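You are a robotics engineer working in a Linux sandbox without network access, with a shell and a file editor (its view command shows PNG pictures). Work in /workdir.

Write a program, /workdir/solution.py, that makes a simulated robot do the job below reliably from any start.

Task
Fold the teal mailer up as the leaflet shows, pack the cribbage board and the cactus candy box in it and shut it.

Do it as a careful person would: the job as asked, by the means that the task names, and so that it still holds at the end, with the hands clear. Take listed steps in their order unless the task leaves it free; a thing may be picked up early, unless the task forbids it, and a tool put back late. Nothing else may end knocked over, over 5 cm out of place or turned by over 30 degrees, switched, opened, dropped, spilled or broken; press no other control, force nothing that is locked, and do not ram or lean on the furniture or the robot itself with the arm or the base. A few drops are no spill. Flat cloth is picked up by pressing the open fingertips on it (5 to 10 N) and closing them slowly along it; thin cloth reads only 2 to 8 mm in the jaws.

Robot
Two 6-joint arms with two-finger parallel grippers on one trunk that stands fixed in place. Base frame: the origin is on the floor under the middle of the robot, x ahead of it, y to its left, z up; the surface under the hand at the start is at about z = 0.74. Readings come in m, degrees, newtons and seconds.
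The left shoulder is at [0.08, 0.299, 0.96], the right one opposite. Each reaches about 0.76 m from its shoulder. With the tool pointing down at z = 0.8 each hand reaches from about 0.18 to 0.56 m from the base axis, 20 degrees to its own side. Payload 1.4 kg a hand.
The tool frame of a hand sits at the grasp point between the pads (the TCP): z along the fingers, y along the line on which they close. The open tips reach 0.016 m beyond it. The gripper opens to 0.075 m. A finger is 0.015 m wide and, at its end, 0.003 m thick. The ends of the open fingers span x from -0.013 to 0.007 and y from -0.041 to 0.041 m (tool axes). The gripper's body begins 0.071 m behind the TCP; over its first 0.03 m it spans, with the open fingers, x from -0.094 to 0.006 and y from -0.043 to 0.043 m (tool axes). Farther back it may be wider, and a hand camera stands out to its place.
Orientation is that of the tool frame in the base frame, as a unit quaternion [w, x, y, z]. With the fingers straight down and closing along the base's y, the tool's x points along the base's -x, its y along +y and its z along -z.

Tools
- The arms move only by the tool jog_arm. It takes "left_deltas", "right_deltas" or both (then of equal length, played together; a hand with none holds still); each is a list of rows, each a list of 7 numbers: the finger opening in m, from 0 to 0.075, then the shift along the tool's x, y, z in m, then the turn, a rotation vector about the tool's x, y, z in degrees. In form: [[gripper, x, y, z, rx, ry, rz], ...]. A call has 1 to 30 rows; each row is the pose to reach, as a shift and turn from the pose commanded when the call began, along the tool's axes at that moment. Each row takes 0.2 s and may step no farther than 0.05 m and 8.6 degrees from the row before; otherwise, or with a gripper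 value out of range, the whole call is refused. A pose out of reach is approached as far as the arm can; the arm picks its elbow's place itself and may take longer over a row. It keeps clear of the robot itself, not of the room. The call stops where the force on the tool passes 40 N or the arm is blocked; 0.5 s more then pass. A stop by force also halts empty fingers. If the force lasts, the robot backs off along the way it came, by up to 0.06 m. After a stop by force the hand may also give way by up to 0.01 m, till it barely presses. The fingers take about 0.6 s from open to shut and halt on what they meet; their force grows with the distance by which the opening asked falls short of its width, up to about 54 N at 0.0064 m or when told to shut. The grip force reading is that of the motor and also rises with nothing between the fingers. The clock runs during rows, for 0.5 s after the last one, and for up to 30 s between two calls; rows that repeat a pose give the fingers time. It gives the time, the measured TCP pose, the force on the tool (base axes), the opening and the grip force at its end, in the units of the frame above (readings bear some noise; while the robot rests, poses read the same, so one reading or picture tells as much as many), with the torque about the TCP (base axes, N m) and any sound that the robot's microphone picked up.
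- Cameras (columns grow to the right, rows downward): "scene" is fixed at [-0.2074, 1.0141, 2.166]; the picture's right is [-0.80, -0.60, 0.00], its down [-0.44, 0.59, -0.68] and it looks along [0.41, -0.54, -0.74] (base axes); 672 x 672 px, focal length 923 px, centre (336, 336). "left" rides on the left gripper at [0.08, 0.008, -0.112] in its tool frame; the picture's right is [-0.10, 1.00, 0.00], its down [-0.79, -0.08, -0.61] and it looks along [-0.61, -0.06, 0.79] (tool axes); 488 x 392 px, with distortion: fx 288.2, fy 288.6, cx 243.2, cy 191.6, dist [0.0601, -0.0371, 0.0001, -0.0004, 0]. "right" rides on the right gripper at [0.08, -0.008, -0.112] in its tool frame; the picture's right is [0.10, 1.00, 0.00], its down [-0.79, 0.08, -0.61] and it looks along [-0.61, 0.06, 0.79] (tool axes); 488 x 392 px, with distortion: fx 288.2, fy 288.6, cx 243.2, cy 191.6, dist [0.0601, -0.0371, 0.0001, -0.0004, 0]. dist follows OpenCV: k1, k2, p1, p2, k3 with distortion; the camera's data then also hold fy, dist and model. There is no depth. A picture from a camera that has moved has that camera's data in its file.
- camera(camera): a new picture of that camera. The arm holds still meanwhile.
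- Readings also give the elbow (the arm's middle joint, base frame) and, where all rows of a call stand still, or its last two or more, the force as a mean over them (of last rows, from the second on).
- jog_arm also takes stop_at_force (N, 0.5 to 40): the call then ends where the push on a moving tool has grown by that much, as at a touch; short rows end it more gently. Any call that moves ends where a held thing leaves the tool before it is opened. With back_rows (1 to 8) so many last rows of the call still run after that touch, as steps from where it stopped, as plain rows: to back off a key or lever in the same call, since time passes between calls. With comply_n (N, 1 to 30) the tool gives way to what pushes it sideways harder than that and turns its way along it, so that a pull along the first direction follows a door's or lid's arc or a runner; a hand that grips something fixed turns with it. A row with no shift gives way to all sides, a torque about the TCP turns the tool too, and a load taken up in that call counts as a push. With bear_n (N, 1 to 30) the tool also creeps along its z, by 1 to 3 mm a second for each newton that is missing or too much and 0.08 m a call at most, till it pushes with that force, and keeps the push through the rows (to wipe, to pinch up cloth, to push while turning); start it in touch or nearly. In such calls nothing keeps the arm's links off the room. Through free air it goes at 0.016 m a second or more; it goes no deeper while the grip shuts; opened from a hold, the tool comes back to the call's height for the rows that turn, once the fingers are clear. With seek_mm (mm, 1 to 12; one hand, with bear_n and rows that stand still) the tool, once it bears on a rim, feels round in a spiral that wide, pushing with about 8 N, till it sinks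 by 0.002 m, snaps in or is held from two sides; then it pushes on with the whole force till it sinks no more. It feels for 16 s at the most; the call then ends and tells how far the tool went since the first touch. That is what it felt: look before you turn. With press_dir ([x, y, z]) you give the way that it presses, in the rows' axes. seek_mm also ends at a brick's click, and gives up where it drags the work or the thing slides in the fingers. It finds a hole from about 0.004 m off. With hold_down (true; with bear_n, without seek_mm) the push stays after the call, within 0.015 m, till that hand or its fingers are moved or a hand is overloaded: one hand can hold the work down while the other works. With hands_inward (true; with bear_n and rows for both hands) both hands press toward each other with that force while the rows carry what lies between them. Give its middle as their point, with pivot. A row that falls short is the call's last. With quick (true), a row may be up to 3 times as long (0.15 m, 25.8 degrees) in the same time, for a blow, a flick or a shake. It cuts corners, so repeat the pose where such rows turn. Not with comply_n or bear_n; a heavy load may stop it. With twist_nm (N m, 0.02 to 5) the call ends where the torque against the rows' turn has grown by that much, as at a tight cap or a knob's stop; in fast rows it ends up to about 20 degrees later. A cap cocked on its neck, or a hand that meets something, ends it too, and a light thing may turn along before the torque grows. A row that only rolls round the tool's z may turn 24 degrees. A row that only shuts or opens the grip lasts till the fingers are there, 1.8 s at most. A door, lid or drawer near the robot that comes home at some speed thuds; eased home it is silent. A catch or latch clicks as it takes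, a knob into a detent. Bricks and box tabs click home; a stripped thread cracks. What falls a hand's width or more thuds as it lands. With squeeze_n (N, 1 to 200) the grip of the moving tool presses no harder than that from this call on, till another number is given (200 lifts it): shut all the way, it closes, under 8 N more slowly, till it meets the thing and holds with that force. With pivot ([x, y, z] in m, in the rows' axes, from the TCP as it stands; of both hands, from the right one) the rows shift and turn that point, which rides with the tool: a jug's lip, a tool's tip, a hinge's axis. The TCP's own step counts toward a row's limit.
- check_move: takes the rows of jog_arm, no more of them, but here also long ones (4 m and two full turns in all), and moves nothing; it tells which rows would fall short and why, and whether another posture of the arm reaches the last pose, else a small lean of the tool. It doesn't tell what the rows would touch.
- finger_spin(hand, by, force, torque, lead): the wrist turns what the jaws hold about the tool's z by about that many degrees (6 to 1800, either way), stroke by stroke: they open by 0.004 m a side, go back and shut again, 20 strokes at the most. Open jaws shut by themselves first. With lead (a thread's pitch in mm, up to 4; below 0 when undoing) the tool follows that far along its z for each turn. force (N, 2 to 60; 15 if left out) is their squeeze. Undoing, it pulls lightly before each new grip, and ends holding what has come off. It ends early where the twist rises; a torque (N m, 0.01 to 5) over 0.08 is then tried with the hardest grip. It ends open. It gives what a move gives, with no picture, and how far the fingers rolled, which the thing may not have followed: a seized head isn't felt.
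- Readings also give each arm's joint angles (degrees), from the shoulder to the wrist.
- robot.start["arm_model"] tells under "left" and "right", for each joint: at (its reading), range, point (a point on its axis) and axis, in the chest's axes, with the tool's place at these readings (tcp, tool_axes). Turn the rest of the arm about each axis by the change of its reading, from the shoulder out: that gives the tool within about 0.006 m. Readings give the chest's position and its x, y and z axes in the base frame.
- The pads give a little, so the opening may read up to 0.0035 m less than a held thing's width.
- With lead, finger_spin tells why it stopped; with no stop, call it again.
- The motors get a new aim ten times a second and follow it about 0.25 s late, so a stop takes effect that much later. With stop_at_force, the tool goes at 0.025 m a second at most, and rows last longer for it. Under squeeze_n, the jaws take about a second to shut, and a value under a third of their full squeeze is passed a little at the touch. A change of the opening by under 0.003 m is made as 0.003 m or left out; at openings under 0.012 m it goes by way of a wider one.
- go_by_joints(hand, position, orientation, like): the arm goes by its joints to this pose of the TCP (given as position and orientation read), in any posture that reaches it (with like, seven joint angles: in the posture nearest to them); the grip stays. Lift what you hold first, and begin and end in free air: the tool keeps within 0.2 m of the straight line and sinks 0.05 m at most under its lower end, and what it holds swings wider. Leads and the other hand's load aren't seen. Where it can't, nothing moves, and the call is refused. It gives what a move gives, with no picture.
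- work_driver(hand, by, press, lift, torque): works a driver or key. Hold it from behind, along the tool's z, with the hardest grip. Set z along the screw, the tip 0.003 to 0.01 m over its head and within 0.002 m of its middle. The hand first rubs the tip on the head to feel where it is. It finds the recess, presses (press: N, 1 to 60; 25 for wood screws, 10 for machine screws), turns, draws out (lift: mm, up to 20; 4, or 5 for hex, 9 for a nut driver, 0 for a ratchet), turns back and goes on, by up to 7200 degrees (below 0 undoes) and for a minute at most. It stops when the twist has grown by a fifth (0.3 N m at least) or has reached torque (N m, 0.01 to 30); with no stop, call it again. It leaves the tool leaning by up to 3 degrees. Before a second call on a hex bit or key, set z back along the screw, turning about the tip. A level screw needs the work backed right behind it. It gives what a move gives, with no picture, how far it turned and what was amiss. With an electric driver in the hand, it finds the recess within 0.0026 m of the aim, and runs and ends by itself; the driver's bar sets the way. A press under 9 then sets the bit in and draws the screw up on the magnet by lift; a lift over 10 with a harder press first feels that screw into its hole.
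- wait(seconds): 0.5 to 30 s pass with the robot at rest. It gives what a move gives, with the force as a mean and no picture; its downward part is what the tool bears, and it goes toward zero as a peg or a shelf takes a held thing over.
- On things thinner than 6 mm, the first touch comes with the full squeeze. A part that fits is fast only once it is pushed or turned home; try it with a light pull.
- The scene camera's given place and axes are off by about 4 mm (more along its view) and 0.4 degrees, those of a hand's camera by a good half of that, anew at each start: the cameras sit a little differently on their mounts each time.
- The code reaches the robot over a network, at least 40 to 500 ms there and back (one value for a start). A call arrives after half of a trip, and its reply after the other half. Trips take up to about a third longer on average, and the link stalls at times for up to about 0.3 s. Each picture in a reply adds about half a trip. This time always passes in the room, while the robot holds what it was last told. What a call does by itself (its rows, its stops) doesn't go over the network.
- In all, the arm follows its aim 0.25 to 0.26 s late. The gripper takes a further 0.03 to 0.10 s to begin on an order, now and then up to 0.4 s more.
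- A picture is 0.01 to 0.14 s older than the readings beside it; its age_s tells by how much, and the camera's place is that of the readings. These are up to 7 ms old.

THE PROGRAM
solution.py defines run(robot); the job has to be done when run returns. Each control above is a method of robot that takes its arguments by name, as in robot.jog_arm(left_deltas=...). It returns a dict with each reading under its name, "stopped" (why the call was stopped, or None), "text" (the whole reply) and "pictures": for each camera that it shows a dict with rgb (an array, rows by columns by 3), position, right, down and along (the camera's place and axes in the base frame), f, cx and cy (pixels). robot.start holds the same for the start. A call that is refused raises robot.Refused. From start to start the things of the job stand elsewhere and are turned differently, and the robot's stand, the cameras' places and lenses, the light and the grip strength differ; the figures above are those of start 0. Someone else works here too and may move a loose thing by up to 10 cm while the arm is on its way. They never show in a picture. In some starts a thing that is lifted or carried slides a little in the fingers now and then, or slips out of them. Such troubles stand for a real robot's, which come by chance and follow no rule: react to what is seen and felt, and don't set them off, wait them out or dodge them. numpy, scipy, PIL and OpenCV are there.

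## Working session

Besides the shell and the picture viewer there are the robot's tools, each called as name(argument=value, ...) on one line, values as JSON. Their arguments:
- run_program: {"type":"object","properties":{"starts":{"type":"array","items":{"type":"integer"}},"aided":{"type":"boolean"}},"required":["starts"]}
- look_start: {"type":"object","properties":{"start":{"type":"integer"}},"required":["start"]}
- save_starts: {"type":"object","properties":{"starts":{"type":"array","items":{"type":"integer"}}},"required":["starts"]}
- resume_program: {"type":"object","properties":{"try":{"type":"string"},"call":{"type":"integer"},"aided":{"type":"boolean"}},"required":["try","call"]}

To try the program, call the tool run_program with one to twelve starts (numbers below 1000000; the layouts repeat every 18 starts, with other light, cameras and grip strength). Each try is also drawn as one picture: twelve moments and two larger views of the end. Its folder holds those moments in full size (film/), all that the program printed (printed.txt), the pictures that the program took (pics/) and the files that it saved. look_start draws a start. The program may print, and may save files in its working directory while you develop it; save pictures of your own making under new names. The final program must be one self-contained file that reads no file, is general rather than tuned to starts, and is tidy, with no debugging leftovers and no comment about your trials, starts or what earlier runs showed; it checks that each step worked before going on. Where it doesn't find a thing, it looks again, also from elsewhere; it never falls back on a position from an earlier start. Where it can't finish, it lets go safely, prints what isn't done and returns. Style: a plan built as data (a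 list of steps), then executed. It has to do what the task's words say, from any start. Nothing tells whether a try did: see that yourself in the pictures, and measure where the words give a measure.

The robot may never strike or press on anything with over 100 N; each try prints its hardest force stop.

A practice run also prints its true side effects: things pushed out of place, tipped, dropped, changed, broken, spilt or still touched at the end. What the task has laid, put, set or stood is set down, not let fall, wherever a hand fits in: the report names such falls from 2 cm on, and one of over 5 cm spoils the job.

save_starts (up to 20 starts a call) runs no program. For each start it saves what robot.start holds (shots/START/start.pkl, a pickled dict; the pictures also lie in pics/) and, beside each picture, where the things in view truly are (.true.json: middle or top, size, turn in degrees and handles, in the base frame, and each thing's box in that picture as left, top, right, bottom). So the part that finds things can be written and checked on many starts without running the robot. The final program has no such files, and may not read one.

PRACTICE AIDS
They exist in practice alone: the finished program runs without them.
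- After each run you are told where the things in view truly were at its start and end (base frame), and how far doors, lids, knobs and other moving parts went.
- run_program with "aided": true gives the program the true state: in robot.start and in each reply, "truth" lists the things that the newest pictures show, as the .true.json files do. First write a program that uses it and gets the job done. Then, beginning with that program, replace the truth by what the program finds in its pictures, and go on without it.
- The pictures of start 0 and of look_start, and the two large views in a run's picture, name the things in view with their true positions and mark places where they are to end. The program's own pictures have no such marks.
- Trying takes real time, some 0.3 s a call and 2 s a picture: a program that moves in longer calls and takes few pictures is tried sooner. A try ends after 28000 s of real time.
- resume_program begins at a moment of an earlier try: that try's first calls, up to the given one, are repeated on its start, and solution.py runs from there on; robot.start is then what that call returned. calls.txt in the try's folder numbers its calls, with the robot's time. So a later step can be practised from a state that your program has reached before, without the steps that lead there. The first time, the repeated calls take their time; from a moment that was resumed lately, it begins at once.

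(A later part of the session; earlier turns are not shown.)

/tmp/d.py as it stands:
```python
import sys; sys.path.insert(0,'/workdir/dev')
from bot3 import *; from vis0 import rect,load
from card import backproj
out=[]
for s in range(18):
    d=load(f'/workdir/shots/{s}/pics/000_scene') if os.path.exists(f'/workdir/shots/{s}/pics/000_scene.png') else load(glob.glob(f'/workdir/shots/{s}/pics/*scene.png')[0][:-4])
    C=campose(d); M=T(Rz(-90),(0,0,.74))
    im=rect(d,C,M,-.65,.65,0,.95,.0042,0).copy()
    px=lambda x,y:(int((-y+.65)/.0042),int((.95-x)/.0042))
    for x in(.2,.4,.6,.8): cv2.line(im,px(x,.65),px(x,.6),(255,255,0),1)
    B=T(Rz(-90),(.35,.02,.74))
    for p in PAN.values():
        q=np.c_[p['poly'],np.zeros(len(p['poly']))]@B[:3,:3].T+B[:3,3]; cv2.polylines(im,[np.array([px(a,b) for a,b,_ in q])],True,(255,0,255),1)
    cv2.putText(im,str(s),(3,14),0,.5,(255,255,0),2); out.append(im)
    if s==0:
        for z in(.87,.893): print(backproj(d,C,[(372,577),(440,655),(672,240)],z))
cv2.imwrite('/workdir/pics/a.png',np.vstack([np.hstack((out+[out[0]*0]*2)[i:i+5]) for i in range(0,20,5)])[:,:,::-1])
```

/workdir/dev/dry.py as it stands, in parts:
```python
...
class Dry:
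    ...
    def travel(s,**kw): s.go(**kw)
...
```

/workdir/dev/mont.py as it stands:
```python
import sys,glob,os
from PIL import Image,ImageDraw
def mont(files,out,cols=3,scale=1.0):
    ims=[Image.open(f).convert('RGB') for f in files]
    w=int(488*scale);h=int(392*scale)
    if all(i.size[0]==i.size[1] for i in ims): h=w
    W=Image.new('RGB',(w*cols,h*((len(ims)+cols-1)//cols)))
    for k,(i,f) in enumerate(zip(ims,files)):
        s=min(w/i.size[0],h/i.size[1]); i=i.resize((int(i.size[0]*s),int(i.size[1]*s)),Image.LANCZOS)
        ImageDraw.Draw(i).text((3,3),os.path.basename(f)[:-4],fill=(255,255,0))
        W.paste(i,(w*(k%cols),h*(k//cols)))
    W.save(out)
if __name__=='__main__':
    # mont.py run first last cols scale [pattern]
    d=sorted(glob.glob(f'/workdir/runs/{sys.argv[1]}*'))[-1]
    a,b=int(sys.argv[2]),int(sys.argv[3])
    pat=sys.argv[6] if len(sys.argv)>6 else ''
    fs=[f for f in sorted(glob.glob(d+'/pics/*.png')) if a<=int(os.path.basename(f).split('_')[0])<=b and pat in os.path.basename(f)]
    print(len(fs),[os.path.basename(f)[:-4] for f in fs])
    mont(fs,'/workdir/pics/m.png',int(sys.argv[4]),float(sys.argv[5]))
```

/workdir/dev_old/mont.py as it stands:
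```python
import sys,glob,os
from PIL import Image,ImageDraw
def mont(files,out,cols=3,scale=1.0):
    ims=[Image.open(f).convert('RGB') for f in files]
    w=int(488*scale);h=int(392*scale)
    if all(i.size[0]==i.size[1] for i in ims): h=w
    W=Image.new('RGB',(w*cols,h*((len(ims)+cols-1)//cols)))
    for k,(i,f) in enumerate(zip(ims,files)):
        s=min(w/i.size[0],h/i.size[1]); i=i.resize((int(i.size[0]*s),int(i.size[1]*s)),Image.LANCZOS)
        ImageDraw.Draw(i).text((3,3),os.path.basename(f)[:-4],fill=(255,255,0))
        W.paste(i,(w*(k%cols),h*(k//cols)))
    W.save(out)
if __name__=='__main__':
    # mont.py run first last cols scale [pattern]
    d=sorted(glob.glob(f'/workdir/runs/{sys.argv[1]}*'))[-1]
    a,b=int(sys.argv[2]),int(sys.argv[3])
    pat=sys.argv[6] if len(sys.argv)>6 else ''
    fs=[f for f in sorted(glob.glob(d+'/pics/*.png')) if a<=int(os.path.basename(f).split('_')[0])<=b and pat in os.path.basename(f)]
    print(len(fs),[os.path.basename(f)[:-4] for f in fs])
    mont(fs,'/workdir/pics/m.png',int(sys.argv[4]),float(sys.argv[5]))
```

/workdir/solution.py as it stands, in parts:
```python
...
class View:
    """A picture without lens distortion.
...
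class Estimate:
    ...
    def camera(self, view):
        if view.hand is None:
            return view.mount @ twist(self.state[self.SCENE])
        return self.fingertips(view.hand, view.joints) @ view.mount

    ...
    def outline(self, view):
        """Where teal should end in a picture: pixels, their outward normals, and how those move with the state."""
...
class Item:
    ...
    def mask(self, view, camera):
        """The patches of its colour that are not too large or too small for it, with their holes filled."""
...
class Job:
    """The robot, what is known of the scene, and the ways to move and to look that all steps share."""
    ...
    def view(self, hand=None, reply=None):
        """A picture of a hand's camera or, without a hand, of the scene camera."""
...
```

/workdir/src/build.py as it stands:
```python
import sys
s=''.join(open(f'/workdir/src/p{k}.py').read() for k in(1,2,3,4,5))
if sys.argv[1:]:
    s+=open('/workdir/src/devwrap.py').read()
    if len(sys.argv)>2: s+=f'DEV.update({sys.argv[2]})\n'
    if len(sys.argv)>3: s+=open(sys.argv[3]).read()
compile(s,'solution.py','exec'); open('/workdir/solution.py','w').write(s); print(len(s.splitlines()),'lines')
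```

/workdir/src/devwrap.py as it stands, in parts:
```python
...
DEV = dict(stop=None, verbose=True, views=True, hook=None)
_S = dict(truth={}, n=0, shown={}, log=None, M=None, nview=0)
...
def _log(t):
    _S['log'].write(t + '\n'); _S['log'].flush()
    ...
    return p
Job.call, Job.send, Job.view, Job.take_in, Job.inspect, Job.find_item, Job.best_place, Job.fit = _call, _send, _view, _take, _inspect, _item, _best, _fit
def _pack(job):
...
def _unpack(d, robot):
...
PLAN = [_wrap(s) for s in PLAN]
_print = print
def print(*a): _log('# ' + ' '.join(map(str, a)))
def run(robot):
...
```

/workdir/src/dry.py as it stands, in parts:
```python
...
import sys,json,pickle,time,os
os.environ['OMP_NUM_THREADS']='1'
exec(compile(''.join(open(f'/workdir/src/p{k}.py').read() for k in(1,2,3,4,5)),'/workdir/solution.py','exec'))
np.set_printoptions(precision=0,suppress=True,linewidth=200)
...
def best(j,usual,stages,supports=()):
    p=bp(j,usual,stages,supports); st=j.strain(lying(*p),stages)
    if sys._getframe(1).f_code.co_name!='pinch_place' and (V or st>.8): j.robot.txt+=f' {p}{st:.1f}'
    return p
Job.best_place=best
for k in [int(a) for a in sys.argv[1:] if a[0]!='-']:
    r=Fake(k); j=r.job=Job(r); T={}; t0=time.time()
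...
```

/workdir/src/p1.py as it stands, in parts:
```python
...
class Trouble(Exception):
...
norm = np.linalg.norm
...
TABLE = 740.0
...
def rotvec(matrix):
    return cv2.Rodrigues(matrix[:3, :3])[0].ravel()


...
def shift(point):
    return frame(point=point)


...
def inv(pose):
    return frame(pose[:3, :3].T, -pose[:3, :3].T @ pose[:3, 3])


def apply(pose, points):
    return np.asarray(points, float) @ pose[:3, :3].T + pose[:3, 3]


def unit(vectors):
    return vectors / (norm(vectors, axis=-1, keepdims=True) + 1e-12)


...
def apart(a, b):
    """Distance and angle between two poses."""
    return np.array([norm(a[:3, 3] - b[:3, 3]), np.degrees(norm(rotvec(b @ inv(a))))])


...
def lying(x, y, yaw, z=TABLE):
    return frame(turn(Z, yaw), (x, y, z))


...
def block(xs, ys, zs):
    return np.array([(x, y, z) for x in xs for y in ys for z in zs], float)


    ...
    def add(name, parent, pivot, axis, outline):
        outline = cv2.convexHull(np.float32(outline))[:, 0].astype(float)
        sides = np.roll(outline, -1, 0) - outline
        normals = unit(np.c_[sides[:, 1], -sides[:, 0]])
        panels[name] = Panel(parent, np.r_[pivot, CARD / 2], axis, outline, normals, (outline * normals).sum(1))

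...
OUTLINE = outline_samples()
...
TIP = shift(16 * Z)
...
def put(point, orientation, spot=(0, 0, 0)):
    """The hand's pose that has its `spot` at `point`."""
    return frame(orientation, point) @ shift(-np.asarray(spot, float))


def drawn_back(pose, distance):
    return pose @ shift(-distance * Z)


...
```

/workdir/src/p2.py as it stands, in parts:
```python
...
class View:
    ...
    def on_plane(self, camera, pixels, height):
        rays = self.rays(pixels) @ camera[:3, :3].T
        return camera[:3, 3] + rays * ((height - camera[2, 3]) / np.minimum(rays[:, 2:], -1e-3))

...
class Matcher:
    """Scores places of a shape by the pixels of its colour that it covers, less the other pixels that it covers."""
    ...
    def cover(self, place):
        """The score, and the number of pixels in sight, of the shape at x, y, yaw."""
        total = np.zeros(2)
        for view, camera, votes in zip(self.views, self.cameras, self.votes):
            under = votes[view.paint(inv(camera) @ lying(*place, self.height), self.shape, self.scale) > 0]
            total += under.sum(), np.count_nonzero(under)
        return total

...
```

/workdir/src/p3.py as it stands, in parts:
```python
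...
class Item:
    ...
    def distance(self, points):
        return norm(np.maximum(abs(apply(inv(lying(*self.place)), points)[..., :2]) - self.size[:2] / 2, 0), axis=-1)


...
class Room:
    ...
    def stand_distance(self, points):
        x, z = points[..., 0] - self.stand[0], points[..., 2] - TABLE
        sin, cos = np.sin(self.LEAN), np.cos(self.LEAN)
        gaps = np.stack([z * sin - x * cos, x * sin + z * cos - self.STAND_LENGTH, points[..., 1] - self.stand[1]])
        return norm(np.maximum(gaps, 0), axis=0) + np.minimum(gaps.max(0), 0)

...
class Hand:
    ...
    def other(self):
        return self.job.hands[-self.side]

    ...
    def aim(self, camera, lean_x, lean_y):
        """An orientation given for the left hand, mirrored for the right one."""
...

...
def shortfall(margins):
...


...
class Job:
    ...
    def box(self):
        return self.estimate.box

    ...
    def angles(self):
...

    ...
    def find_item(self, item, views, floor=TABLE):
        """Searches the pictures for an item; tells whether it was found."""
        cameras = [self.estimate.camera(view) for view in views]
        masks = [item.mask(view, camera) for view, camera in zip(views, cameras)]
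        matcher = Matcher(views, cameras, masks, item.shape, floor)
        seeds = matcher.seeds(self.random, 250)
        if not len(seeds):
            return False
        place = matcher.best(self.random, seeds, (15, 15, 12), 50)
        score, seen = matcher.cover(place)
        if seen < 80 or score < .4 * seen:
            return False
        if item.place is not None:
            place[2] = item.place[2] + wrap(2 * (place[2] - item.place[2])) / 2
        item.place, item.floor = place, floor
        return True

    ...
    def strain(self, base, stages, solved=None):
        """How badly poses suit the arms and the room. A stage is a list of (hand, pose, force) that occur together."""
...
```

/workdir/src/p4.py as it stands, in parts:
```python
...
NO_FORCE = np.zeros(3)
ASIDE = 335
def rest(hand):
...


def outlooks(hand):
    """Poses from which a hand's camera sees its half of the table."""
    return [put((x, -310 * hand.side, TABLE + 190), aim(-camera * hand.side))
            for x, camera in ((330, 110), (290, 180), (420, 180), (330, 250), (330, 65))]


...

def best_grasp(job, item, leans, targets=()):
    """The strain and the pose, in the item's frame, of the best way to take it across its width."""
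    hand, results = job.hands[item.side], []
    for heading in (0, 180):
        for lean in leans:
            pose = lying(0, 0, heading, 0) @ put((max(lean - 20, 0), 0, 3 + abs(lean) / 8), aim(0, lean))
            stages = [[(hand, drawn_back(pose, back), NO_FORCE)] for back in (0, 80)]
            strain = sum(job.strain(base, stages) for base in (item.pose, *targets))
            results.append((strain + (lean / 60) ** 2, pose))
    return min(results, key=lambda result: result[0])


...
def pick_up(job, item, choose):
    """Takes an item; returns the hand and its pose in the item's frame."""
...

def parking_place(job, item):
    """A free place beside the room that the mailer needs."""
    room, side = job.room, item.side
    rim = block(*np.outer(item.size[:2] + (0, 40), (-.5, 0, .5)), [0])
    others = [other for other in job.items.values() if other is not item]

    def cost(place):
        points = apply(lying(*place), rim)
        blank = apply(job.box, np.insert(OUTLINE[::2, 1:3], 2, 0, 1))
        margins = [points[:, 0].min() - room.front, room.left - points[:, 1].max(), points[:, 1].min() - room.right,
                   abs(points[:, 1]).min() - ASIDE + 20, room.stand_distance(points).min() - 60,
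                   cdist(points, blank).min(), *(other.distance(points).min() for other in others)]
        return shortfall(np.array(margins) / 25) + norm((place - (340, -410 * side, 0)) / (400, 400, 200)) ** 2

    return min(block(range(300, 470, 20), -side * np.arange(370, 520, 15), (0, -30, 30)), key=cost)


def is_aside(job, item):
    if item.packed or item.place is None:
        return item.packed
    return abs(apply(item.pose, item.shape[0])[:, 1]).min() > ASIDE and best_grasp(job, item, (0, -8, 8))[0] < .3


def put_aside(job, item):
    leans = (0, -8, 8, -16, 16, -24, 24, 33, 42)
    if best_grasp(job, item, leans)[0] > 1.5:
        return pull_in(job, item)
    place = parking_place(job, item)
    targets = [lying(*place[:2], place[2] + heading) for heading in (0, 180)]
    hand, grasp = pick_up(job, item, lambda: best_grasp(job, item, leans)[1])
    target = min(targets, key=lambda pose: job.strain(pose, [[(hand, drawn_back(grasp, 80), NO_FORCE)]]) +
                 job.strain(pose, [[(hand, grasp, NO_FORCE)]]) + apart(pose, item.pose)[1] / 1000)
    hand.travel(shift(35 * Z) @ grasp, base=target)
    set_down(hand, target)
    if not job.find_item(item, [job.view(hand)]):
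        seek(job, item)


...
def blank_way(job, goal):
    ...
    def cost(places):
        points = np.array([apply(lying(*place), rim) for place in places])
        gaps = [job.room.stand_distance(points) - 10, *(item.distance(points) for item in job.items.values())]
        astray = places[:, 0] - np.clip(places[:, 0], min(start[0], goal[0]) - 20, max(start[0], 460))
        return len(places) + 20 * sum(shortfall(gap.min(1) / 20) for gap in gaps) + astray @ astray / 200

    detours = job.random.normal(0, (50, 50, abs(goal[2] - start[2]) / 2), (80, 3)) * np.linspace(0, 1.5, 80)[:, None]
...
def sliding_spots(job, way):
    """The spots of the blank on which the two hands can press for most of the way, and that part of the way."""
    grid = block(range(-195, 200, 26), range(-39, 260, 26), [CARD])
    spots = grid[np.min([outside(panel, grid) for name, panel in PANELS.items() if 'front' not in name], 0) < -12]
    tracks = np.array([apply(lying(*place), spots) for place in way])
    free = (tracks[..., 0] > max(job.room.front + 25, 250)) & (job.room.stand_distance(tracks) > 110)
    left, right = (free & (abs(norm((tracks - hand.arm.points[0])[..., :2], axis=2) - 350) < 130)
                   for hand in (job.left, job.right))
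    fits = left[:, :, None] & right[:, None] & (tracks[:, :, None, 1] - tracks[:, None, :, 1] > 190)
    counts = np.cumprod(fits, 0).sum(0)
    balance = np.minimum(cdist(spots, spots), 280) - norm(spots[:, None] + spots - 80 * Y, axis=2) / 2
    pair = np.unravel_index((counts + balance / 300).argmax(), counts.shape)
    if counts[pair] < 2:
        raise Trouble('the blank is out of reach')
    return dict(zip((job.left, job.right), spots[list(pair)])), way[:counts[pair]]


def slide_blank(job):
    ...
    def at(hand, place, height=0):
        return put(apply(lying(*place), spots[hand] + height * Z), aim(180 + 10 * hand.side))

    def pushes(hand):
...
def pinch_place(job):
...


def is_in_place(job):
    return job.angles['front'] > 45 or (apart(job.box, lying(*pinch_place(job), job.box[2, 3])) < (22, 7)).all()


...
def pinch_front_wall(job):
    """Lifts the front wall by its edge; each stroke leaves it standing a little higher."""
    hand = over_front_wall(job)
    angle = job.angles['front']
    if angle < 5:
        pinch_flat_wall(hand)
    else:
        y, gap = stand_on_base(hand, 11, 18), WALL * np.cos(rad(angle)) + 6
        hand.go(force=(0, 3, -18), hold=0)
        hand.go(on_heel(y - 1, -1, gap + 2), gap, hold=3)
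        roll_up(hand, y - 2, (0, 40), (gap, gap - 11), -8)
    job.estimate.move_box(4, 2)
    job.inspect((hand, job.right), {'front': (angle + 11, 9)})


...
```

```bash
cd /workdir && python3 - <<'E'
s=open('src/p4.py').read()
a=s.index("def parking_place"); b=s.index("def is_aside")
s=s[:a]+'''def parking_place(job, item, hand, grasp):
    """A free place beside the room that the mailer needs, where a hand can set an item down with that grasp."""
    room, rim = job.room, block(*np.outer(item.size[:2] + (0, 40), (-.5, 0, .5)), [0])
    blank = apply(job.box, np.insert(OUTLINE[::2, 1:3], 2, 0, 1))
    others = [other for other in job.items.values() if other is not item]

    def crowding(place):
        points = apply(lying(*place), rim)
        margins = [points[:, 0].min() - room.front, room.left - points[:, 1].max(), points[:, 1].min() - room.right,
                   abs(points[:, 1]).min() - ASIDE + 20, room.stand_distance(points).min() - 60,
                   cdist(points, blank).min(), *(other.distance(points).min() for other in others)]
        return shortfall(np.array(margins) / 25) + norm((place - (340, -410 * hand.side, 0)) / (400, 400, 200)) ** 2

    def cost(option):
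        place, pose = option
        stages = [[(hand, drawn_back(grasp, back), NO_FORCE)] for back in (0, 85)]
        return crowding(place) + job.strain(pose, stages) + apart(pose, item.pose)[1] / 1000

    places = sorted(block(range(300, 490, 30), -hand.side * np.arange(370, 520, 20), (0, -30, 30)), key=crowding)
    return min(((place, lying(*place + heading * Z)) for place in places[:30] for heading in (0, 180)), key=cost)[1]


'''+s[b:]
a=s.index("    place = parking_place(job, item)\n"); b=s.index("    hand.travel(shift(35 * Z) @ grasp, base=target)")
s=s[:a]+'''    hand, grasp = pick_up(job, item, lambda: best_grasp(job, item, leans)[1])
    target = parking_place(job, item, hand, grasp)
'''+s[b:]
s=s.replace("def best_grasp(job, item, leans, targets=()):","def best_grasp(job, item, leans):").replace('''            strain = sum(job.strain(base, stages) for base in (item.pose, *targets))
            results.append((strain + (lean / 60) ** 2, pose))''','''            results.append((job.strain(item.pose, stages) + (lean / 60) ** 2, pose))''')
s=s.replace('''    left, right = (free & (abs(norm((tracks - hand.arm.points[0])[..., :2], axis=2) - 350) < 130)
                   for hand in (job.left, job.right))
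''','''    reaches = [norm((tracks - hand.arm.points[0])[..., :2], axis=2) for hand in (job.left, job.right)]
    left, right = (free & (reach > 220) & (reach < 540) for reach in reaches)
''')
s=s.replace('''    pair = np.unravel_index((counts + balance / 300).argmax(), counts.shape)
''','''    stretch = np.add.outer(*(np.maximum(reach[0] - 420, 0) for reach in reaches))
    pair = np.unravel_index((counts + (balance - stretch) / 300).argmax(), counts.shape)
''')
s=s.replace('''        return put(apply(lying(*place), spots[hand] + height * Z), aim(180 + 10 * hand.side))
''','''        point = apply(lying(*place), spots[hand] + height * Z)
        inward = (hand.arm.points[0] - point)[:2]
        return put(point, aim(180 + 10 * hand.side, *unit(inward) * np.clip((norm(inward) - 420) / 4, 0, 30)))
''')
open('src/p4.py','w').write(s)
E
python3 src/dry.py -v 0 10 9 2 | grep -v "fold\|pack\|roll\|make\|shut\|bend" | cut -c1-200
```

```text
== layout 0
  put the cribbage board aside t=17 cpu1 [438. 170. -80.] [array([548., 430., -89.]), array([ 480., -247.,  151.])] 
  put the candy box aside t=34 cpu1 [438. 170. -80.] [array([548., 430., -89.]), array([ 360., -410.,  180.])] 
  slide the blank into place t=54 cpu1 [401.  39. -63.] [array([548., 430., -89.]), array([ 360., -410.,  180.])] 
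  slide the blank into place t=64 cpu0 [418.  71. -62.] [array([548., 430., -89.]), array([ 360., -410.,  180.])] 
  lift the front wall t=90 cpu0 
  lift the front wall t=110 cpu0 
  lift the front wall t=127 cpu0 
  raise the front wall t=145 cpu0 
  raise the back wall t=226 cpu1 [375.  60. -68.]0.0 
  end t=743 cpu 22 [2, 3]
== layout 10
  put the cribbage board aside t=20 cpu1 [470.  33.  47.] [array([330., 410., 180.]), array([ 323., -207.,   82.])] 
  put the candy box aside t=40 cpu1 [470.  33.  47.] [array([330., 410., 180.]), array([ 300., -410.,  150.])] 
  slide the blank into place t=64 cpu1 [354.  86. -47.] [array([330., 410., 180.]), array([ 300., -410.,  150.])] 
  slide the blank into place t=76 cpu0 [386.  54. -63.] [array([330., 410., 180.]), array([ 300., -410.,  150.])] 
  lift the front wall t=101 cpu0 
  lift the front wall t=121 cpu0 
  lift the front wall t=138 cpu0 
  raise the front wall t=156 cpu0 
  raise the back wall t=238 cpu1 [372.  80. -65.]0.0 
  end t=756 cpu 23 [2, 3]
== layout 9
  put the cribbage board aside t=24 cpu2 [457. -52. -71.] [array([330., 410., -30.]), array([ 466., -387.,    4.])] 
  slide the blank into place t=44 cpu1 [370.  74. -65.] [array([330., 410., -30.]), array([ 466., -387.,    4.])] 
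  lift the front wall t=69 cpu0 
  lift the front wall t=89 cpu0 
  lift the front wall t=108 cpu0 
  raise the front wall t=128 cpu0 {'cardl': -2}
  raise the back wall t=209 cpu1 [375.  60. -68.]0.0 
  end t=726 cpu 20 [3]
== layout 2
  put the candy box aside t=22 cpu1 [ 257.  151. -120.] [array([412., 395., 127.]), array([ 330., -410.,  -30.])] 
  slide the blank into place t=42 cpu1 [353.  34. -76.] [array([412., 395., 127.]), array([ 330., -410.,  -30.])] 
  slide the blank into place t=54 cpu1 [382.  54. -71.] [array([412., 395., 127.]), array([ 330., -410.,  -30.])] 
  lift the front wall t=79 cpu0 
  slide the blank into place t=96 cpu1 [333.  50. -68.] [array([412., 395., 127.]), array([ 330., -410.,  -30.])] 
  slide the blank into place t=106 cpu0 [381.  60. -71.] [array([412., 395., 127.]), array([ 330., -410.,  -30.])] 
  lift the front wall t=129 cpu0 
  lift the front wall t=149 cpu0 
  raise the front wall t=169 cpu0 {'cardl': -2}
  raise the back wall t=249 cpu2 [362.  60. -71.]0.0 
  end t=766 cpu 24 [4, 3]
```

```bash
cd /workdir && python3 - <<'E'
s=open('src/p4.py').read()
s=s.replace('''        return len(places) + 20 * sum(shortfall(gap.min(1) / 20) for gap in gaps) + astray @ astray / 200
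''','''        crowding = sum(shortfall(gap.min(1) / np.clip(gap[-1].min(), 5, 20)) for gap in gaps)
        return len(places) + 20 * crowding + astray @ astray / 200
''')
s=s.replace('''    return job.angles['front'] > 45 or (apart(job.box, lying(*pinch_place(job), job.box[2, 3])) < (22, 7)).all()
''','''    angle = job.angles['front']
    return angle > 45 or (apart(job.box, lying(*pinch_place(job))) < ((18, 6) if angle < 5 else (45, 12))).all()
''')
open('src/p4.py','w').write(s)
E
sed 's/^for k in \[int/_o=over_front_wall\ndef over_front_wall(job):\n    print("   apart",apart(job.left.goal(),on_heel(-37,-1,75,30)),job.left.point()); return _o(job)\nfor k in [int/' src/dry.py > /tmp/d.py; python3 /tmp/d.py -v 2 | grep -v "fold\|pack\|roll\|make\|shut\|bend" | cut -c1-200
```

```text
== layout 2
  put the candy box aside t=22 cpu1 [ 257.  151. -120.] [array([412., 395., 127.]), array([ 330., -410.,  -30.])] 
  slide the blank into place t=42 cpu1 [351.  36. -75.] [array([412., 395., 127.]), array([ 330., -410.,  -30.])] 
  slide the blank into place t=53 cpu1 [377.  67. -69.] [array([412., 395., 127.]), array([ 330., -410.,  -30.])] 
   apart [195.  59.] [-123.   90.   51.]
  lift the front wall t=78 cpu0 
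   apart [52.  1.] [-25. -29.  11.]
  lift the front wall t=98 cpu0 
   apart [36.  1.] [-25. -46.  11.]
  lift the front wall t=118 cpu0 
   apart [37.  1.] [-25. -46.  11.]
  raise the front wall t=137 cpu0 {'cardl': -2}
  raise the back wall t=218 cpu2 [362.  60. -71.]0.0 
  end t=734 cpu 23 [2, 3]
```

```bash
cd /workdir && python3 src/build.py dev "stop='raise the back',halt=1"
```

```text
2228 lines
```

run_program(starts=[11,0], aided=true)

```text
start 11: the program ran to its end; ended at 44 s after 28 calls; force stops 0; side effects: none; picture: runs/093_start11/film.png
truly, at the start (base frame, m): teal mailer middle [0.408, 0.015, 0.741], turned -99.0 degrees; cribbage board middle [0.529, 0.264, 0.748], turned 51.0 degrees; teal mailer inside top [0.412, 0.014, 0.743], turned -99.0 degrees; cactus candy box middle [0.23, -0.163, 0.749], turned 91.0 degrees; teal mailer right front ear middle [0.31, -0.079, 0.741], turned to -0.0 degrees (shut 90.0, open 0.0); teal mailer right outer wall middle [0.389, -0.104, 0.741], turned to -0.0 degrees (shut 90.0, open 0.0); teal mailer right wall top middle [0.383, -0.138, 0.741], turned to -0.0 degrees (shut 90.0, open 0.0); teal mailer right inner wall middle [0.378, -0.172, 0.741], turned to -0.0 degrees (shut 90.0, open 0.0); teal mailer front wall middle [0.326, 0.028, 0.741], turned to 0.0 degrees (shut 90.0, open 0.0); teal mailer right back ear middle [0.471, -0.104, 0.741], turned to 0.0 degrees (shut 90.0, open 0.0); teal mailer back wall middle [0.49, 0.001, 0.741], turned to -0.0 degrees (shut 90.0, open 0.0); teal mailer left front ear middle [0.344, 0.134, 0.741], turned to -0.0 degrees (shut 90.0, open 0.0); teal mailer right lid wing middle [0.554, -0.11, 0.741], turned to 0.0 degrees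 (shut 90.0, open 0.0); teal mailer left outer wall middle [0.427, 0.133, 0.741], turned to -0.0 degrees (shut 90.0, open 0.0); teal mailer lid middle [0.57, -0.011, 0.741], turned to -0.0 degrees (shut 90.0, open 0.0); teal mailer left back ear middle [0.505, 0.108, 0.741], turned to 0.0 degrees (shut 90.0, open 0.0)
truly, at the end (base frame, m): teal mailer middle [0.408, 0.015, 0.741], turned -99.0 degrees; cribbage board middle [0.322, 0.403, 0.748], turned 30.0 degrees; teal mailer inside top [0.412, 0.014, 0.743], turned -99.0 degrees; cactus candy box middle [0.236, -0.13, 0.749], turned 91.0 degrees; teal mailer right front ear middle [0.31, -0.079, 0.741], turned to -0.0 degrees (shut 90.0, open 0.0); teal mailer right inner wall middle [0.378, -0.172, 0.741], turned to -0.0 degrees (shut 90.0, open 0.0); teal mailer right wall top middle [0.383, -0.138, 0.741], turned to -0.0 degrees (shut 90.0, open 0.0); teal mailer right outer wall middle [0.389, -0.104, 0.741], turned to 0.0 degrees (shut 90.0, open 0.0); teal mailer front wall middle [0.326, 0.028, 0.741], turned to 0.0 degrees (shut 90.0, open 0.0); teal mailer left inner wall middle [0.438, 0.201, 0.742], turned to -0.0 degrees (shut 90.0, open 0.0); teal mailer right back ear middle [0.471, -0.104, 0.741], turned to 0.0 degrees (shut 90.0, open 0.0); teal mailer left wall top middle [0.432, 0.168, 0.742], turned to -0.0 degrees (shut 90.0, open 0.0); teal mailer left front ear middle [0.344, 0.134, 0.741], turned to -0.0 degrees (shut 90.0, open 0.0); teal mailer left outer wall middle [0.427, 0.133, 0.742], turned to 0.0 degrees (shut 90.0, open 0.0); teal mailer back wall middle [0.49, 0.001, 0.741], turned to -0.0 degrees (shut 90.0, open 0.0); teal mailer right lid wing middle [0.554, -0.11, 0.741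], turned to 0.0 degrees (shut 90.0, open 0.0)
truly, parts that move: teal mailer right front ear turns from 90 (shut) to 0 (open) degrees: -0 at the start, -0 to -0 on the way, -0 at the end; teal mailer right outer wall turns from 90 (shut) to 0 (open) degrees: -0 at the start, -0 to -0 on the way, 0 at the end; teal mailer right wall top turns from 90 (shut) to 0 (open) degrees: -0 at the start, -0 to -0 on the way, -0 at the end; teal mailer right inner wall turns from 90 (shut) to 0 (open) degrees: -0 at the start, -0 to -0 on the way, -0 at the end; teal mailer front wall turns from 90 (shut) to 0 (open) degrees: 0 at the start, 0 to 0 on the way, 0 at the end; teal mailer right back ear turns from 90 (shut) to 0 (open) degrees: 0 at the start, 0 to 0 on the way, 0 at the end; teal mailer back wall turns from 90 (shut) to 0 (open) degrees: -0 at the start, -0 to -0 on the way, -0 at the end; teal mailer left front ear turns from 90 (shut) to 0 (open) degrees: -0 at the start, -0 to -0 on the way, -0 at the end
stopped
box[412 20 -99] err[4 5 -0]

start 0: the program ran to its end; ended at 145 s after 60 calls; force stops 0; side effects: none; picture: runs/093_start0/film.png
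truly, at the start (base frame, m): teal mailer middle [0.438, 0.17, 0.741], turned -80.0 degrees; cribbage board middle [0.697, 0.408, 0.748], turned -89.0 degrees; teal mailer inside top [0.442, 0.17, 0.743], turned -80.0 degrees; cactus candy box middle [0.48, -0.247, 0.749], turned 151.0 degrees; teal mailer left front ear middle [0.339, 0.261, 0.741], turned to -0.0 degrees (shut 90.0, open 0.0); teal mailer left outer wall middle [0.417, 0.288, 0.741], turned to -0.0 degrees (shut 90.0, open 0.0); teal mailer left wall top middle [0.411, 0.322, 0.741], turned to -0.0 degrees (shut 90.0, open 0.0); teal mailer left inner wall middle [0.405, 0.355, 0.741], turned to -0.0 degrees (shut 90.0, open 0.0); teal mailer front wall middle [0.357, 0.155, 0.741], turned to 0.0 degrees (shut 90.0, open 0.0); teal mailer left back ear middle [0.499, 0.29, 0.741], turned to 0.0 degrees (shut 90.0, open 0.0); teal mailer back wall middle [0.52, 0.185, 0.741], turned to -0.0 degrees (shut 90.0, open 0.0); teal mailer left lid wing middle [0.582, 0.298, 0.741], turned to 0.0 degrees (shut 90.0, open 0.0); teal mailer right front ear middle [0.377, 0.049, 0.741], turned to -0.0 degrees (shut 90.0, open 0.0); teal mailer lid middle [0.6, 0.199, 0.741], turned to -0.0 degrees (shut 90.0, open 0.0); teal mailer right outer wall middle [0.46, 0.052, 0.741], turned to -0.0 degrees (shut 90.0, open 0.0); teal mailer right back ear middle [0.538, 0.079, 0.741], turned to 0.0 degrees (shut 90.0, open 0.0)
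truly, at the end (base frame, m): teal mailer middle [0.438, 0.17, 0.741], turned -80.0 degrees; cribbage board middle [0.697, 0.408, 0.748], turned -89.0 degrees; teal mailer inside top [0.442, 0.17, 0.743], turned -80.0 degrees; cactus candy box middle [0.48, -0.247, 0.749], turned 151.0 degrees; teal mailer left front ear middle [0.339, 0.261, 0.741], turned to -0.0 degrees (shut 90.0, open 0.0); teal mailer left wall top middle [0.411, 0.322, 0.741], turned to -0.0 degrees (shut 90.0, open 0.0); teal mailer left inner wall middle [0.405, 0.355, 0.741], turned to -0.0 degrees (shut 90.0, open 0.0); teal mailer left outer wall middle [0.417, 0.288, 0.741], turned to -0.0 degrees (shut 90.0, open 0.0); teal mailer front wall middle [0.357, 0.155, 0.741], turned to 0.0 degrees (shut 90.0, open 0.0); teal mailer left back ear middle [0.499, 0.29, 0.741], turned to 0.0 degrees (shut 90.0, open 0.0); teal mailer back wall middle [0.52, 0.185, 0.741], turned to -0.0 degrees (shut 90.0, open 0.0); teal mailer right front ear middle [0.377, 0.049, 0.741], turned to -0.0 degrees (shut 90.0, open 0.0); teal mailer left lid wing middle [0.582, 0.298, 0.741], turned to 0.0 degrees (shut 90.0, open 0.0); teal mailer right outer wall middle [0.46, 0.052, 0.741], turned to -0.0 degrees (shut 90.0, open 0.0); teal mailer lid middle [0.6, 0.199, 0.741], turned to -0.0 degrees (shut 90.0, open 0.0); teal mailer right back ear middle [0.538, 0.079, 0.741], turned to 0.0 degrees (shut 90.0, open 0.0)
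truly, parts that move: teal mailer left front ear turns from 90 (shut) to 0 (open) degrees: -0 at the start, -0 to -0 on the way, -0 at the end; teal mailer left outer wall turns from 90 (shut) to 0 (open) degrees: -0 at the start, -0 to -0 on the way, -0 at the end; teal mailer left wall top turns from 90 (shut) to 0 (open) degrees: -0 at the start, -0 to -0 on the way, -0 at the end; teal mailer left inner wall turns from 90 (shut) to 0 (open) degrees: -0 at the start, -0 to -0 on the way, -0 at the end; teal mailer front wall turns from 90 (shut) to 0 (open) degrees: 0 at the start, 0 to 0 on the way, 0 at the end; teal mailer left back ear turns from 90 (shut) to 0 (open) degrees: 0 at the start, 0 to 0 on the way, 0 at the end; teal mailer back wall turns from 90 (shut) to 0 (open) degrees: -0 at the start, -0 to -0 on the way, -0 at the end; teal mailer left lid wing turns from 90 (shut) to 0 (open) degrees: 0 at the start, 0 to 0 on the way, 0 at the end
not done: find the mailer and the items
box[443 170 -80] err[5 -0 0]
```

```bash
cd /workdir; cut -c1-210 runs/093_start11/log.txt
```

```text
# find the mailer and the items
== find the mailer and the items | call 0 t=0 real=0 cpu=1 | box[0 0 0] err[-408 -15 -81] 
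  3 LOOK slr 836/859 l[-16 -12 4] r[-6 -4 0] box[412 20 -99] err[4 5 -0] 
  4 look_around:1200 |l[-274 -128 189] e[-1 -1 -1] F[-0 0 2] g75.0/0 M[408 15 -99 0] 
  5 look_around:1200 |r[338 -29 190] e[-1 -1 -0] F[-0 1 1] g75.0/0 
  9 look_around:1200 |l[-267 -165 192] e[-0 2 2] F[0 0 1] g75.0/0 
  10 look_around:1200 |r[345 -65 189] e[-1 2 -1] F[-0 1 0] g75.0/0 
  13 LOOK lrslrs 997/1096 l[5 -0 -1] r[-1 0 1] box[412 20 -99] err[4 5 -0] 
  13 ITEM cribb 9v [535 269 -129] err[6 5 0]
  13 ITEM candy 9v [233 -158 90] err[3 5 -1]
# put the cribbage board aside
== put the cribbage board aside | call 13 t=16 real=15 cpu=5 | box[412 20 -99] err[4 5 -0] 
  14 approach:1251 |l[-251 73 88] e[3 -3 -1] F[-1 -0 1] g75.0/0 
  15 ITEM cribb 1v [539 273 -129] err[10 9 -0]
  16 pick_up:1271 |l[-266 85 28] e[1 1 -1] F[1 0 1] g75.0/0 
  17 pick_up:1272 |l[-271 82 6] e[-1 -3 1] F[1 -3 3] g75.0/0 
  18 pick_up:1273 |l[-271 83 6] e[-1 -2 1] F[-0 -1 2] g41.2/47 
  19 pick_up:1276 |l[-271 84 35] e[-1 -1 -5] F[-0 1 -2] g41.2/47 
  20 put_aside:1350 |l[-375 -141 41] e[-3 3 1] F[1 1 -1] g41.2/47 
  21 set_down:1284 |l[-373 -145 18] e[-1 -2 1] F[-0 0 -0] g41.2/47 
  22 set_down:1286 |l[-371 -144 3] e[0 -1 0] F[-0 -1 1] g41.2/48 
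  23 set_down:1287 |l[-371 -144 3] e[0 -1 0] F[-1 -1 0] g51.2/0 
  24 set_down:1289 |l[-365 -152 90] e[-1 -0 1] F[-0 -1 -0] g51.2/0 
  25 ITEM cribb 1v [332 412 -150] err[10 9 -0]
# put the candy box aside
== put the candy box aside | call 25 t=38 real=27 cpu=7 | box[412 20 -99] err[4 5 -0] 
  26 approach:1251 |r[208 -147 90] e[3 1 1] F[-0 -0 1] g75.0/0 
  27 ITEM candy 1v [231 -158 92] err[1 5 1]
    ! {'right hand out of reach, approached as far as the arm can': "row 2 (row 2: the arm would meet the robot's body; short by 0.009 m and 0.0 degrees)"}
  28 pick_up:1271 |r[205 -149 59] e[0 0 0] F[-0 -0 1] g75.0/0 
  TROUBLE a move was stopped: out of reach
```

```bash
cd /workdir && grep -v "look_around" runs/093_start0/log.txt | cut -c1-160 | head -24; stat -c '%y %n' runs/093*/log.txt runs/093*/solution.py; python3 dev/mont.py 093_start0 1 30 4 0.62 left
```

```text
# find the mailer and the items
== find the mailer and the items | call 0 t=0 real=0 cpu=1 | box[0 0 0] err[-438 -170 80] 
  3 LOOK slr 663/676 l[2 6 1] r[-4 -18 0] box[445 168 -79] err[7 -2 1] 
  13 LOOK lrslrs 1377/1420 l[2 -1 -1] r[3 8 -3] box[442 169 -80] err[4 -1 0] 
  13 ITEM cribb 9v NOT FOUND err[-697 -408 89]
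  13 ITEM candy 9v [483 -250 151] err[3 -3 -0]
  18 LOOK lrslrslrs 1894/1947 l[-1 0 0] r[1 -0 3] box[442 169 -80] err[4 -1 0] 
  18 ITEM cribb 12v NOT FOUND err[-697 -408 89]
  18 ITEM candy 12v [483 -249 150] err[3 -2 -1]
  23 LOOK lrslrslrslrs 2310/2364 l[1 -1 -0] r[-0 -1 0] box[442 169 -80] err[4 -1 0] 
  23 ITEM cribb 15v NOT FOUND err[-697 -408 89]
  23 ITEM candy 15v [486 -249 151] err[6 -2 0]
  28 LOOK lrslrslrslrslrs 2779/2842 l[0 -1 0] r[-0 -1 1] box[442 170 -80] err[4 -0 0] 
  28 ITEM cribb 18v NOT FOUND err[-697 -408 89]
  28 ITEM candy 18v [485 -249 152] err[5 -2 1]
# find the mailer and the items
== find the mailer and the items | call 28 t=61 real=45 cpu=16 | box[442 170 -80] err[4 -0 0] 
  31 LOOK slr 463/470 l[-1 2 0] r[-2 -3 -0] box[442 170 -80] err[4 -0 0] 
  41 LOOK lrslrs 1413/1459 l[-0 0 -0] r[0 -0 1] box[442 170 -80] err[4 -0 0] 
  41 ITEM cribb 9v NOT FOUND err[-697 -408 89]
  41 ITEM candy 9v [484 -249 150] err[4 -2 -1]
  46 LOOK lrslrslrs 1938/1993 l[-0 -0 0] r[1 0 0] box[443 170 -80] err[5 -0 0] 
  46 ITEM cribb 12v NOT FOUND err[-697 -408 89]
  46 ITEM candy 12v [486 -249 150] err[6 -2 -1]
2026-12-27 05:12:33.189588469 +0000 runs/093_start0/log.txt
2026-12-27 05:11:27.586524351 +0000 runs/093_start11/log.txt
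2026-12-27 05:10:56.018730682 +0000 runs/093_start0/solution.py
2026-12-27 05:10:57.025944812 +0000 runs/093_start11/solution.py
5 ['002_left', '007_left', '013_left', '019_left', '025_left']
```

View /workdir/pics/m.png

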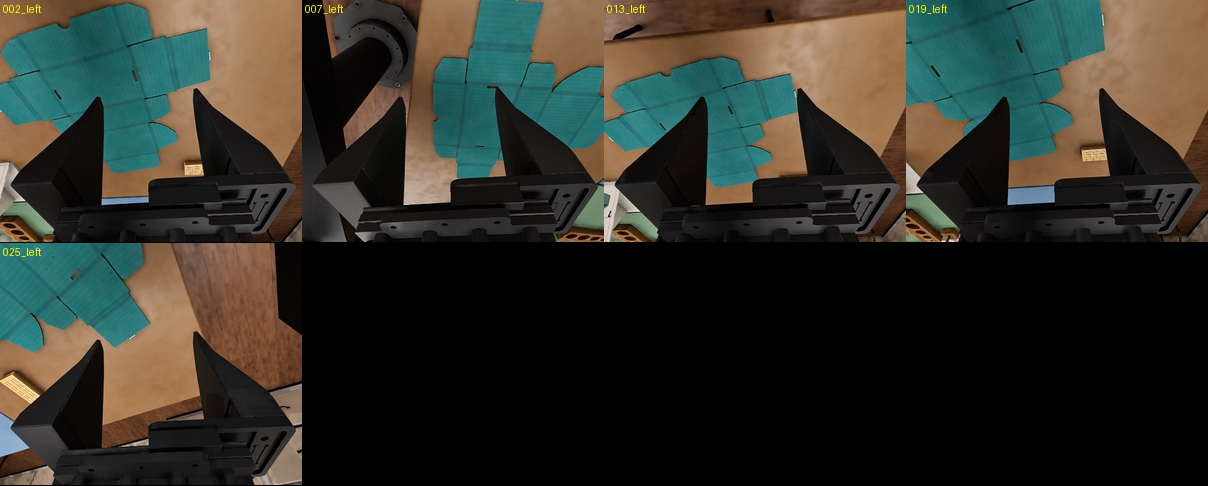

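```bash
cd /workdir && cat > src/replay.py <<'E'
import os,sys,glob,pickle
os.environ['OMP_NUM_THREADS']='1'
exec(compile(''.join(open(f'/workdir/src/p{k}.py').read() for k in(1,2,3,4,5)),'/workdir/solution.py','exec'))
_src=open('/workdir/src/devwrap.py').read()
exec(_src.replace('Job.call, Job.send, Job.view, Job.take_in, Job.inspect, Job.find_item, Job.best_place, Job.fit = _call','_ = _call').replace('_print = print\ndef print','def _p'))
def load(run,pat):
    f=sorted(glob.glob(f'/workdir/runs/{run}/looks/{pat}*.pkl'))[-1]; d=pickle.load(open(f,'rb')); job=_unpack(d['job'],None); vs=[]
    for s in d['views']:
        v=View.__new__(View); v.__dict__.update(s); v.rgb=np.float32(v.rgb); v.hand=v.hand and job.hands[v.hand]; vs.append(v)
    _S['truth']=d['truth']
    return job,vs,d
def draw(view,est=None,mask=None,scale=1):
    im=np.clip(255*(view.rgb/255)**.8,0,255).astype(np.uint8); im[view.hidden]=im[view.hidden]//2+(40,0,0)
    if mask is not None: im[mask]=(0,255,0)
    im=cv2.resize(im,None,fx=scale,fy=scale,interpolation=cv2.INTER_CUBIC)
    if est is not None:
        for p in est.outline(view)[0]: cv2.circle(im,tuple(np.round((p+.5)*scale-.5).astype(int).tolist()),1 if scale>1 else 0,(255,255,0),-1)
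    return im
def show(ims,cols=3,h=None):
    h=h or min(i.shape[0] for i in ims); ims=[cv2.resize(i,(i.shape[1]*h//i.shape[0],h),interpolation=cv2.INTER_AREA) for i in ims]
    rows=[np.hstack(ims[k:k+cols]) for k in range(0,len(ims),cols)]; w=max(r.shape[1] for r in rows)
    cv2.imwrite('/workdir/pics/m.png',np.vstack([np.pad(r,((0,0),(0,w-r.shape[1]),(0,0))) for r in rows])[...,::-1])
E
python3 - <<'E'
exec(open('/workdir/src/replay.py').read())
job,vs,d=load('093_start0','018_itemr'); print(job.room.__dict__); it=job.items['cribbage board']
ims=[]
for v in vs[1:]:
    c=job.estimate.camera(v); m=it.mask(v,c); print(m.sum(),v.tint); v.hidden=v.hidden|~v.table; ims.append(draw(v,mask=m))
show(ims)
E
```

```text
{'front': np.int64(280), 'left': 580, 'right': np.int64(-535), 'stand': array([ 645., -115.])}
598 0.46268657
0 0.5
1150 0.52380955
```

View /workdir/pics/m.png

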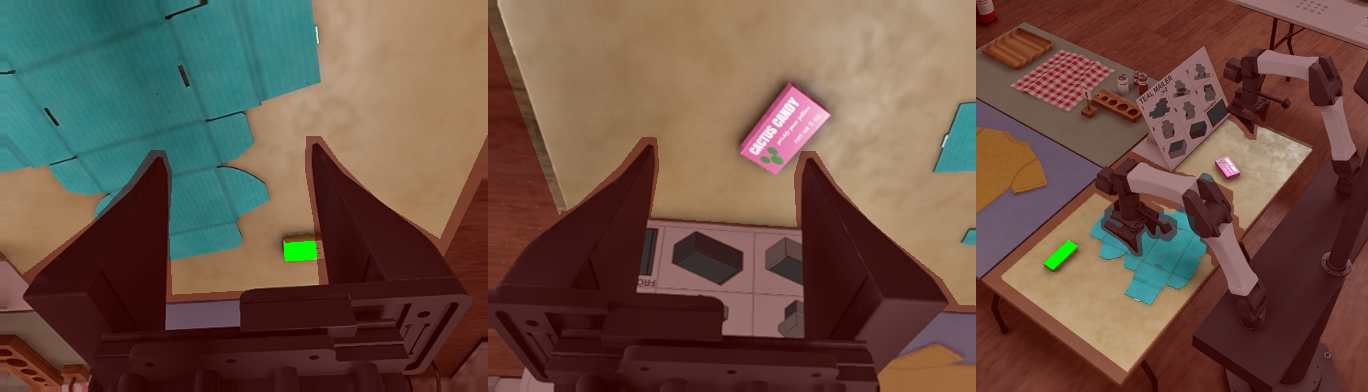

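```bash
cd /workdir && python3 - <<'E'
exec(open('/workdir/src/replay.py').read())
job,vs,d=load('093_start0','018_itemr'); it=job.items['cribbage board']
cams=[job.estimate.camera(v) for v in vs]; ms=[it.mask(v,c) for v,c in zip(vs,cams)]
print([m.sum() for m in ms],job.find_item(it,vs),it.place)
M=Matcher(vs,cams,ms,it.shape); print(M.cover((697,408,-89)))
for v,c,m in zip(vs,cams,ms): print(Matcher([v],[c],[m],it.shape).cover((697,408,-89)), v.on_plane(c,np.argwhere(m)[:,::-1],750).mean(0) if m.any() else '')
job,vs,d=load('093_start0','013_itemr')
cams=[job.estimate.camera(v) for v in vs]; ms=[it.mask(v,c) for v,c in zip(vs,cams)]
for v,c,m in zip(vs,cams,ms): print(v.n,Matcher([v],[c],[m],it.shape).cover((697,408,-89)), v.on_plane(c,np.argwhere(m)[:,::-1],750).mean(0) if m.any() else '')
E
```

```text
[np.int64(1150), np.int64(598), np.int64(0), np.int64(1150)] True [702.2 409.1  93.2]
[ 367. 1010.]
[157.5 391. ] [704.4 407.2 750. ]
[ 52. 228.] [708.2 376.2 750. ]
[0. 0.] 
[157.5 391. ] [704.4 407.2 750. ]
8 [158.5 390. ] [704.5 407.4 750. ]
11 [-212.  216.] 
12 [0. 0.] 
13 [158.5 390. ] [704.5 407.4 750. ]
```

```bash
cd /workdir && python3 - <<'E'
s=open('src/p3.py').read()
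s=s.replace('''        cameras = [self.estimate.camera(view) for view in views]
        masks = [item.mask(view, camera) for view, camera in zip(views, cameras)]
        matcher = Matcher(views, cameras, masks, item.shape, floor)
        seeds = matcher.seeds(self.random, 250)
        if not len(seeds):
            return False
        place = matcher.best(self.random, seeds, (15, 15, 12), 50)
        score, seen = matcher.cover(place)
        if seen < 80 or score < .4 * seen:
''','''        cameras = map(self.estimate.camera, views)
        sights = [(view, camera, mask) for view, camera in zip(views, cameras) if (mask := item.mask(view, camera)).any()]
        if not sights:
            return False
        matcher = Matcher(*zip(*sights), item.shape, floor)
        place = matcher.best(self.random, matcher.seeds(self.random, 250), (15, 15, 12), 50)
        score, seen = matcher.cover(place)
        if seen < 80 or score < .25 * seen:
''')
open('src/p3.py','w').write(s)
s=open('src/p4.py').read()
s=s.replace('''    return [put((x, -310 * hand.side, TABLE + 190), aim(-camera * hand.side))
            for x, camera in ((330, 110), (290, 180), (420, 180), (330, 250), (330, 65))]
''','''    return [put((x, -310 * hand.side, TABLE + 190), aim(-camera * hand.side, lean))
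            for x, camera, lean in ((330, 110, 0), (430, 180, -20), (290, 180, 0), (330, 250, 0), (330, 65, 0))]
''')
open('src/p4.py','w').write(s)
E
cat > /tmp/hook.py <<'E'
def _h(job):
    hand=job.right; rest(hand); out=[]
    for y in (-60,-160,-300,-420):
      for z in (5,90):
        for az in (100,180,270):
          for lx,ly in ((0,0),(-25,0),(0,-30)):
            xs=np.arange(400,130,-10); poses=[put((x,y,TABLE+z),aim(az,lx,ly)) for x in xs]
            rows=[np.r_[.075,s[:3,3]/1000,np.degrees(rotvec(s))].tolist() for s in (TIP@inv(hand.sent)@p@inv(TIP) for p in poses)]
            try: r=job.robot.check_move(right_deltas=rows)
            except job.robot.Refused as e: _log(f'refused {e}'); continue
            out.append(((y,z,az,lx,ly),poses,r['text']))
    _pk.dump(out,open('guard.pkl','wb'))
DEV['hook']=_h
E
python3 src/build.py dev "halt=1" /tmp/hook.py
```

```text
2240 lines
```

run_program(starts=[11])

```text
start 11: the program ran to its end; ended at 12 s after 73 calls; force stops 0; side effects: none; picture: runs/094_start11/film.png
truly, at the start (base frame, m): teal mailer middle [0.408, 0.015, 0.741], turned -99.0 degrees; cribbage board middle [0.529, 0.264, 0.748], turned 51.0 degrees; teal mailer inside top [0.412, 0.014, 0.743], turned -99.0 degrees; cactus candy box middle [0.23, -0.163, 0.749], turned 91.0 degrees; teal mailer right front ear middle [0.31, -0.079, 0.741], turned to -0.0 degrees (shut 90.0, open 0.0); teal mailer right outer wall middle [0.389, -0.104, 0.741], turned to -0.0 degrees (shut 90.0, open 0.0); teal mailer right wall top middle [0.383, -0.138, 0.741], turned to -0.0 degrees (shut 90.0, open 0.0); teal mailer right inner wall middle [0.378, -0.172, 0.741], turned to -0.0 degrees (shut 90.0, open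 0.0); teal mailer front wall middle [0.326, 0.028, 0.741], turned to 0.0 degrees (shut 90.0, open 0.0); teal mailer right back ear middle [0.471, -0.104, 0.741], turned to 0.0 degrees (shut 90.0, open 0.0); teal mailer back wall middle [0.49, 0.001, 0.741], turned to -0.0 degrees (shut 90.0, open 0.0); teal mailer left front ear middle [0.344, 0.134, 0.741], turned to -0.0 degrees (shut 90.0, open 0.0); teal mailer right lid wing middle [0.554, -0.11, 0.741], turned to 0.0 degrees (shut 90.0, open 0.0); teal mailer left outer wall middle [0.427, 0.133, 0.741], turned to -0.0 degrees (shut 90.0, open 0.0); teal mailer lid middle [0.57, -0.011, 0.741], turned to -0.0 degrees (shut 90.0, open 0.0); teal mailer left back ear middle [0.505, 0.108, 0.741], turned to 0.0 degrees (shut 90.0, open 0.0)
truly, at the end (base frame, m): teal mailer middle [0.408, 0.015, 0.741], turned -99.0 degrees; cribbage board middle [0.529, 0.264, 0.748], turned 51.0 degrees; teal mailer inside top [0.412, 0.014, 0.743], turned -99.0 degrees; cactus candy box middle [0.23, -0.163, 0.749], turned 91.0 degrees; teal mailer right inner wall middle [0.378, -0.172, 0.741], turned to -0.0 degrees (shut 90.0, open 0.0); teal mailer right wall top middle [0.383, -0.138, 0.741], turned to -0.0 degrees (shut 90.0, open 0.0); teal mailer right outer wall middle [0.389, -0.104, 0.741], turned to -0.0 degrees (shut 90.0, open 0.0); teal mailer right front ear middle [0.31, -0.079, 0.741], turned to -0.0 degrees (shut 90.0, open 0.0); mailer leaflet middle [0.589, -0.425, 0.873], turned -90.0 degrees; teal mailer right back ear middle [0.471, -0.104, 0.741], turned to 0.0 degrees (shut 90.0, open 0.0); teal mailer right lid wing middle [0.554, -0.11, 0.741], turned to 0.0 degrees (shut 90.0, open 0.0); teal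 mailer front wall middle [0.326, 0.028, 0.741], turned to 0.0 degrees (shut 90.0, open 0.0); teal mailer left inner wall middle [0.438, 0.201, 0.741], turned to -0.0 degrees (shut 90.0, open 0.0); teal mailer back wall middle [0.49, 0.001, 0.741], turned to -0.0 degrees (shut 90.0, open 0.0); teal mailer left front ear middle [0.344, 0.134, 0.741], turned to -0.0 degrees (shut 90.0, open 0.0); teal mailer left wall top middle [0.432, 0.168, 0.741], turned to -0.0 degrees (shut 90.0, open 0.0)
truly, parts that move: teal mailer right front ear turns from 90 (shut) to 0 (open) degrees: -0 at the start, -0 to -0 on the way, -0 at the end; teal mailer right outer wall turns from 90 (shut) to 0 (open) degrees: -0 at the start, -0 to -0 on the way, -0 at the end; teal mailer right wall top turns from 90 (shut) to 0 (open) degrees: -0 at the start, -0 to -0 on the way, -0 at the end; teal mailer right inner wall turns from 90 (shut) to 0 (open) degrees: -0 at the start, -0 to -0 on the way, -0 at the end; teal mailer front wall turns from 90 (shut) to 0 (open) degrees: 0 at the start, 0 to 0 on the way, 0 at the end; teal mailer right back ear turns from 90 (shut) to 0 (open) degrees: 0 at the start, 0 to 0 on the way, 0 at the end; teal mailer back wall turns from 90 (shut) to 0 (open) degrees: -0 at the start, -0 to -0 on the way, -0 at the end; teal mailer left front ear turns from 90 (shut) to 0 (open) degrees: -0 at the start, -0 to -0 on the way, -0 at the end
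box[0 0 0]
```

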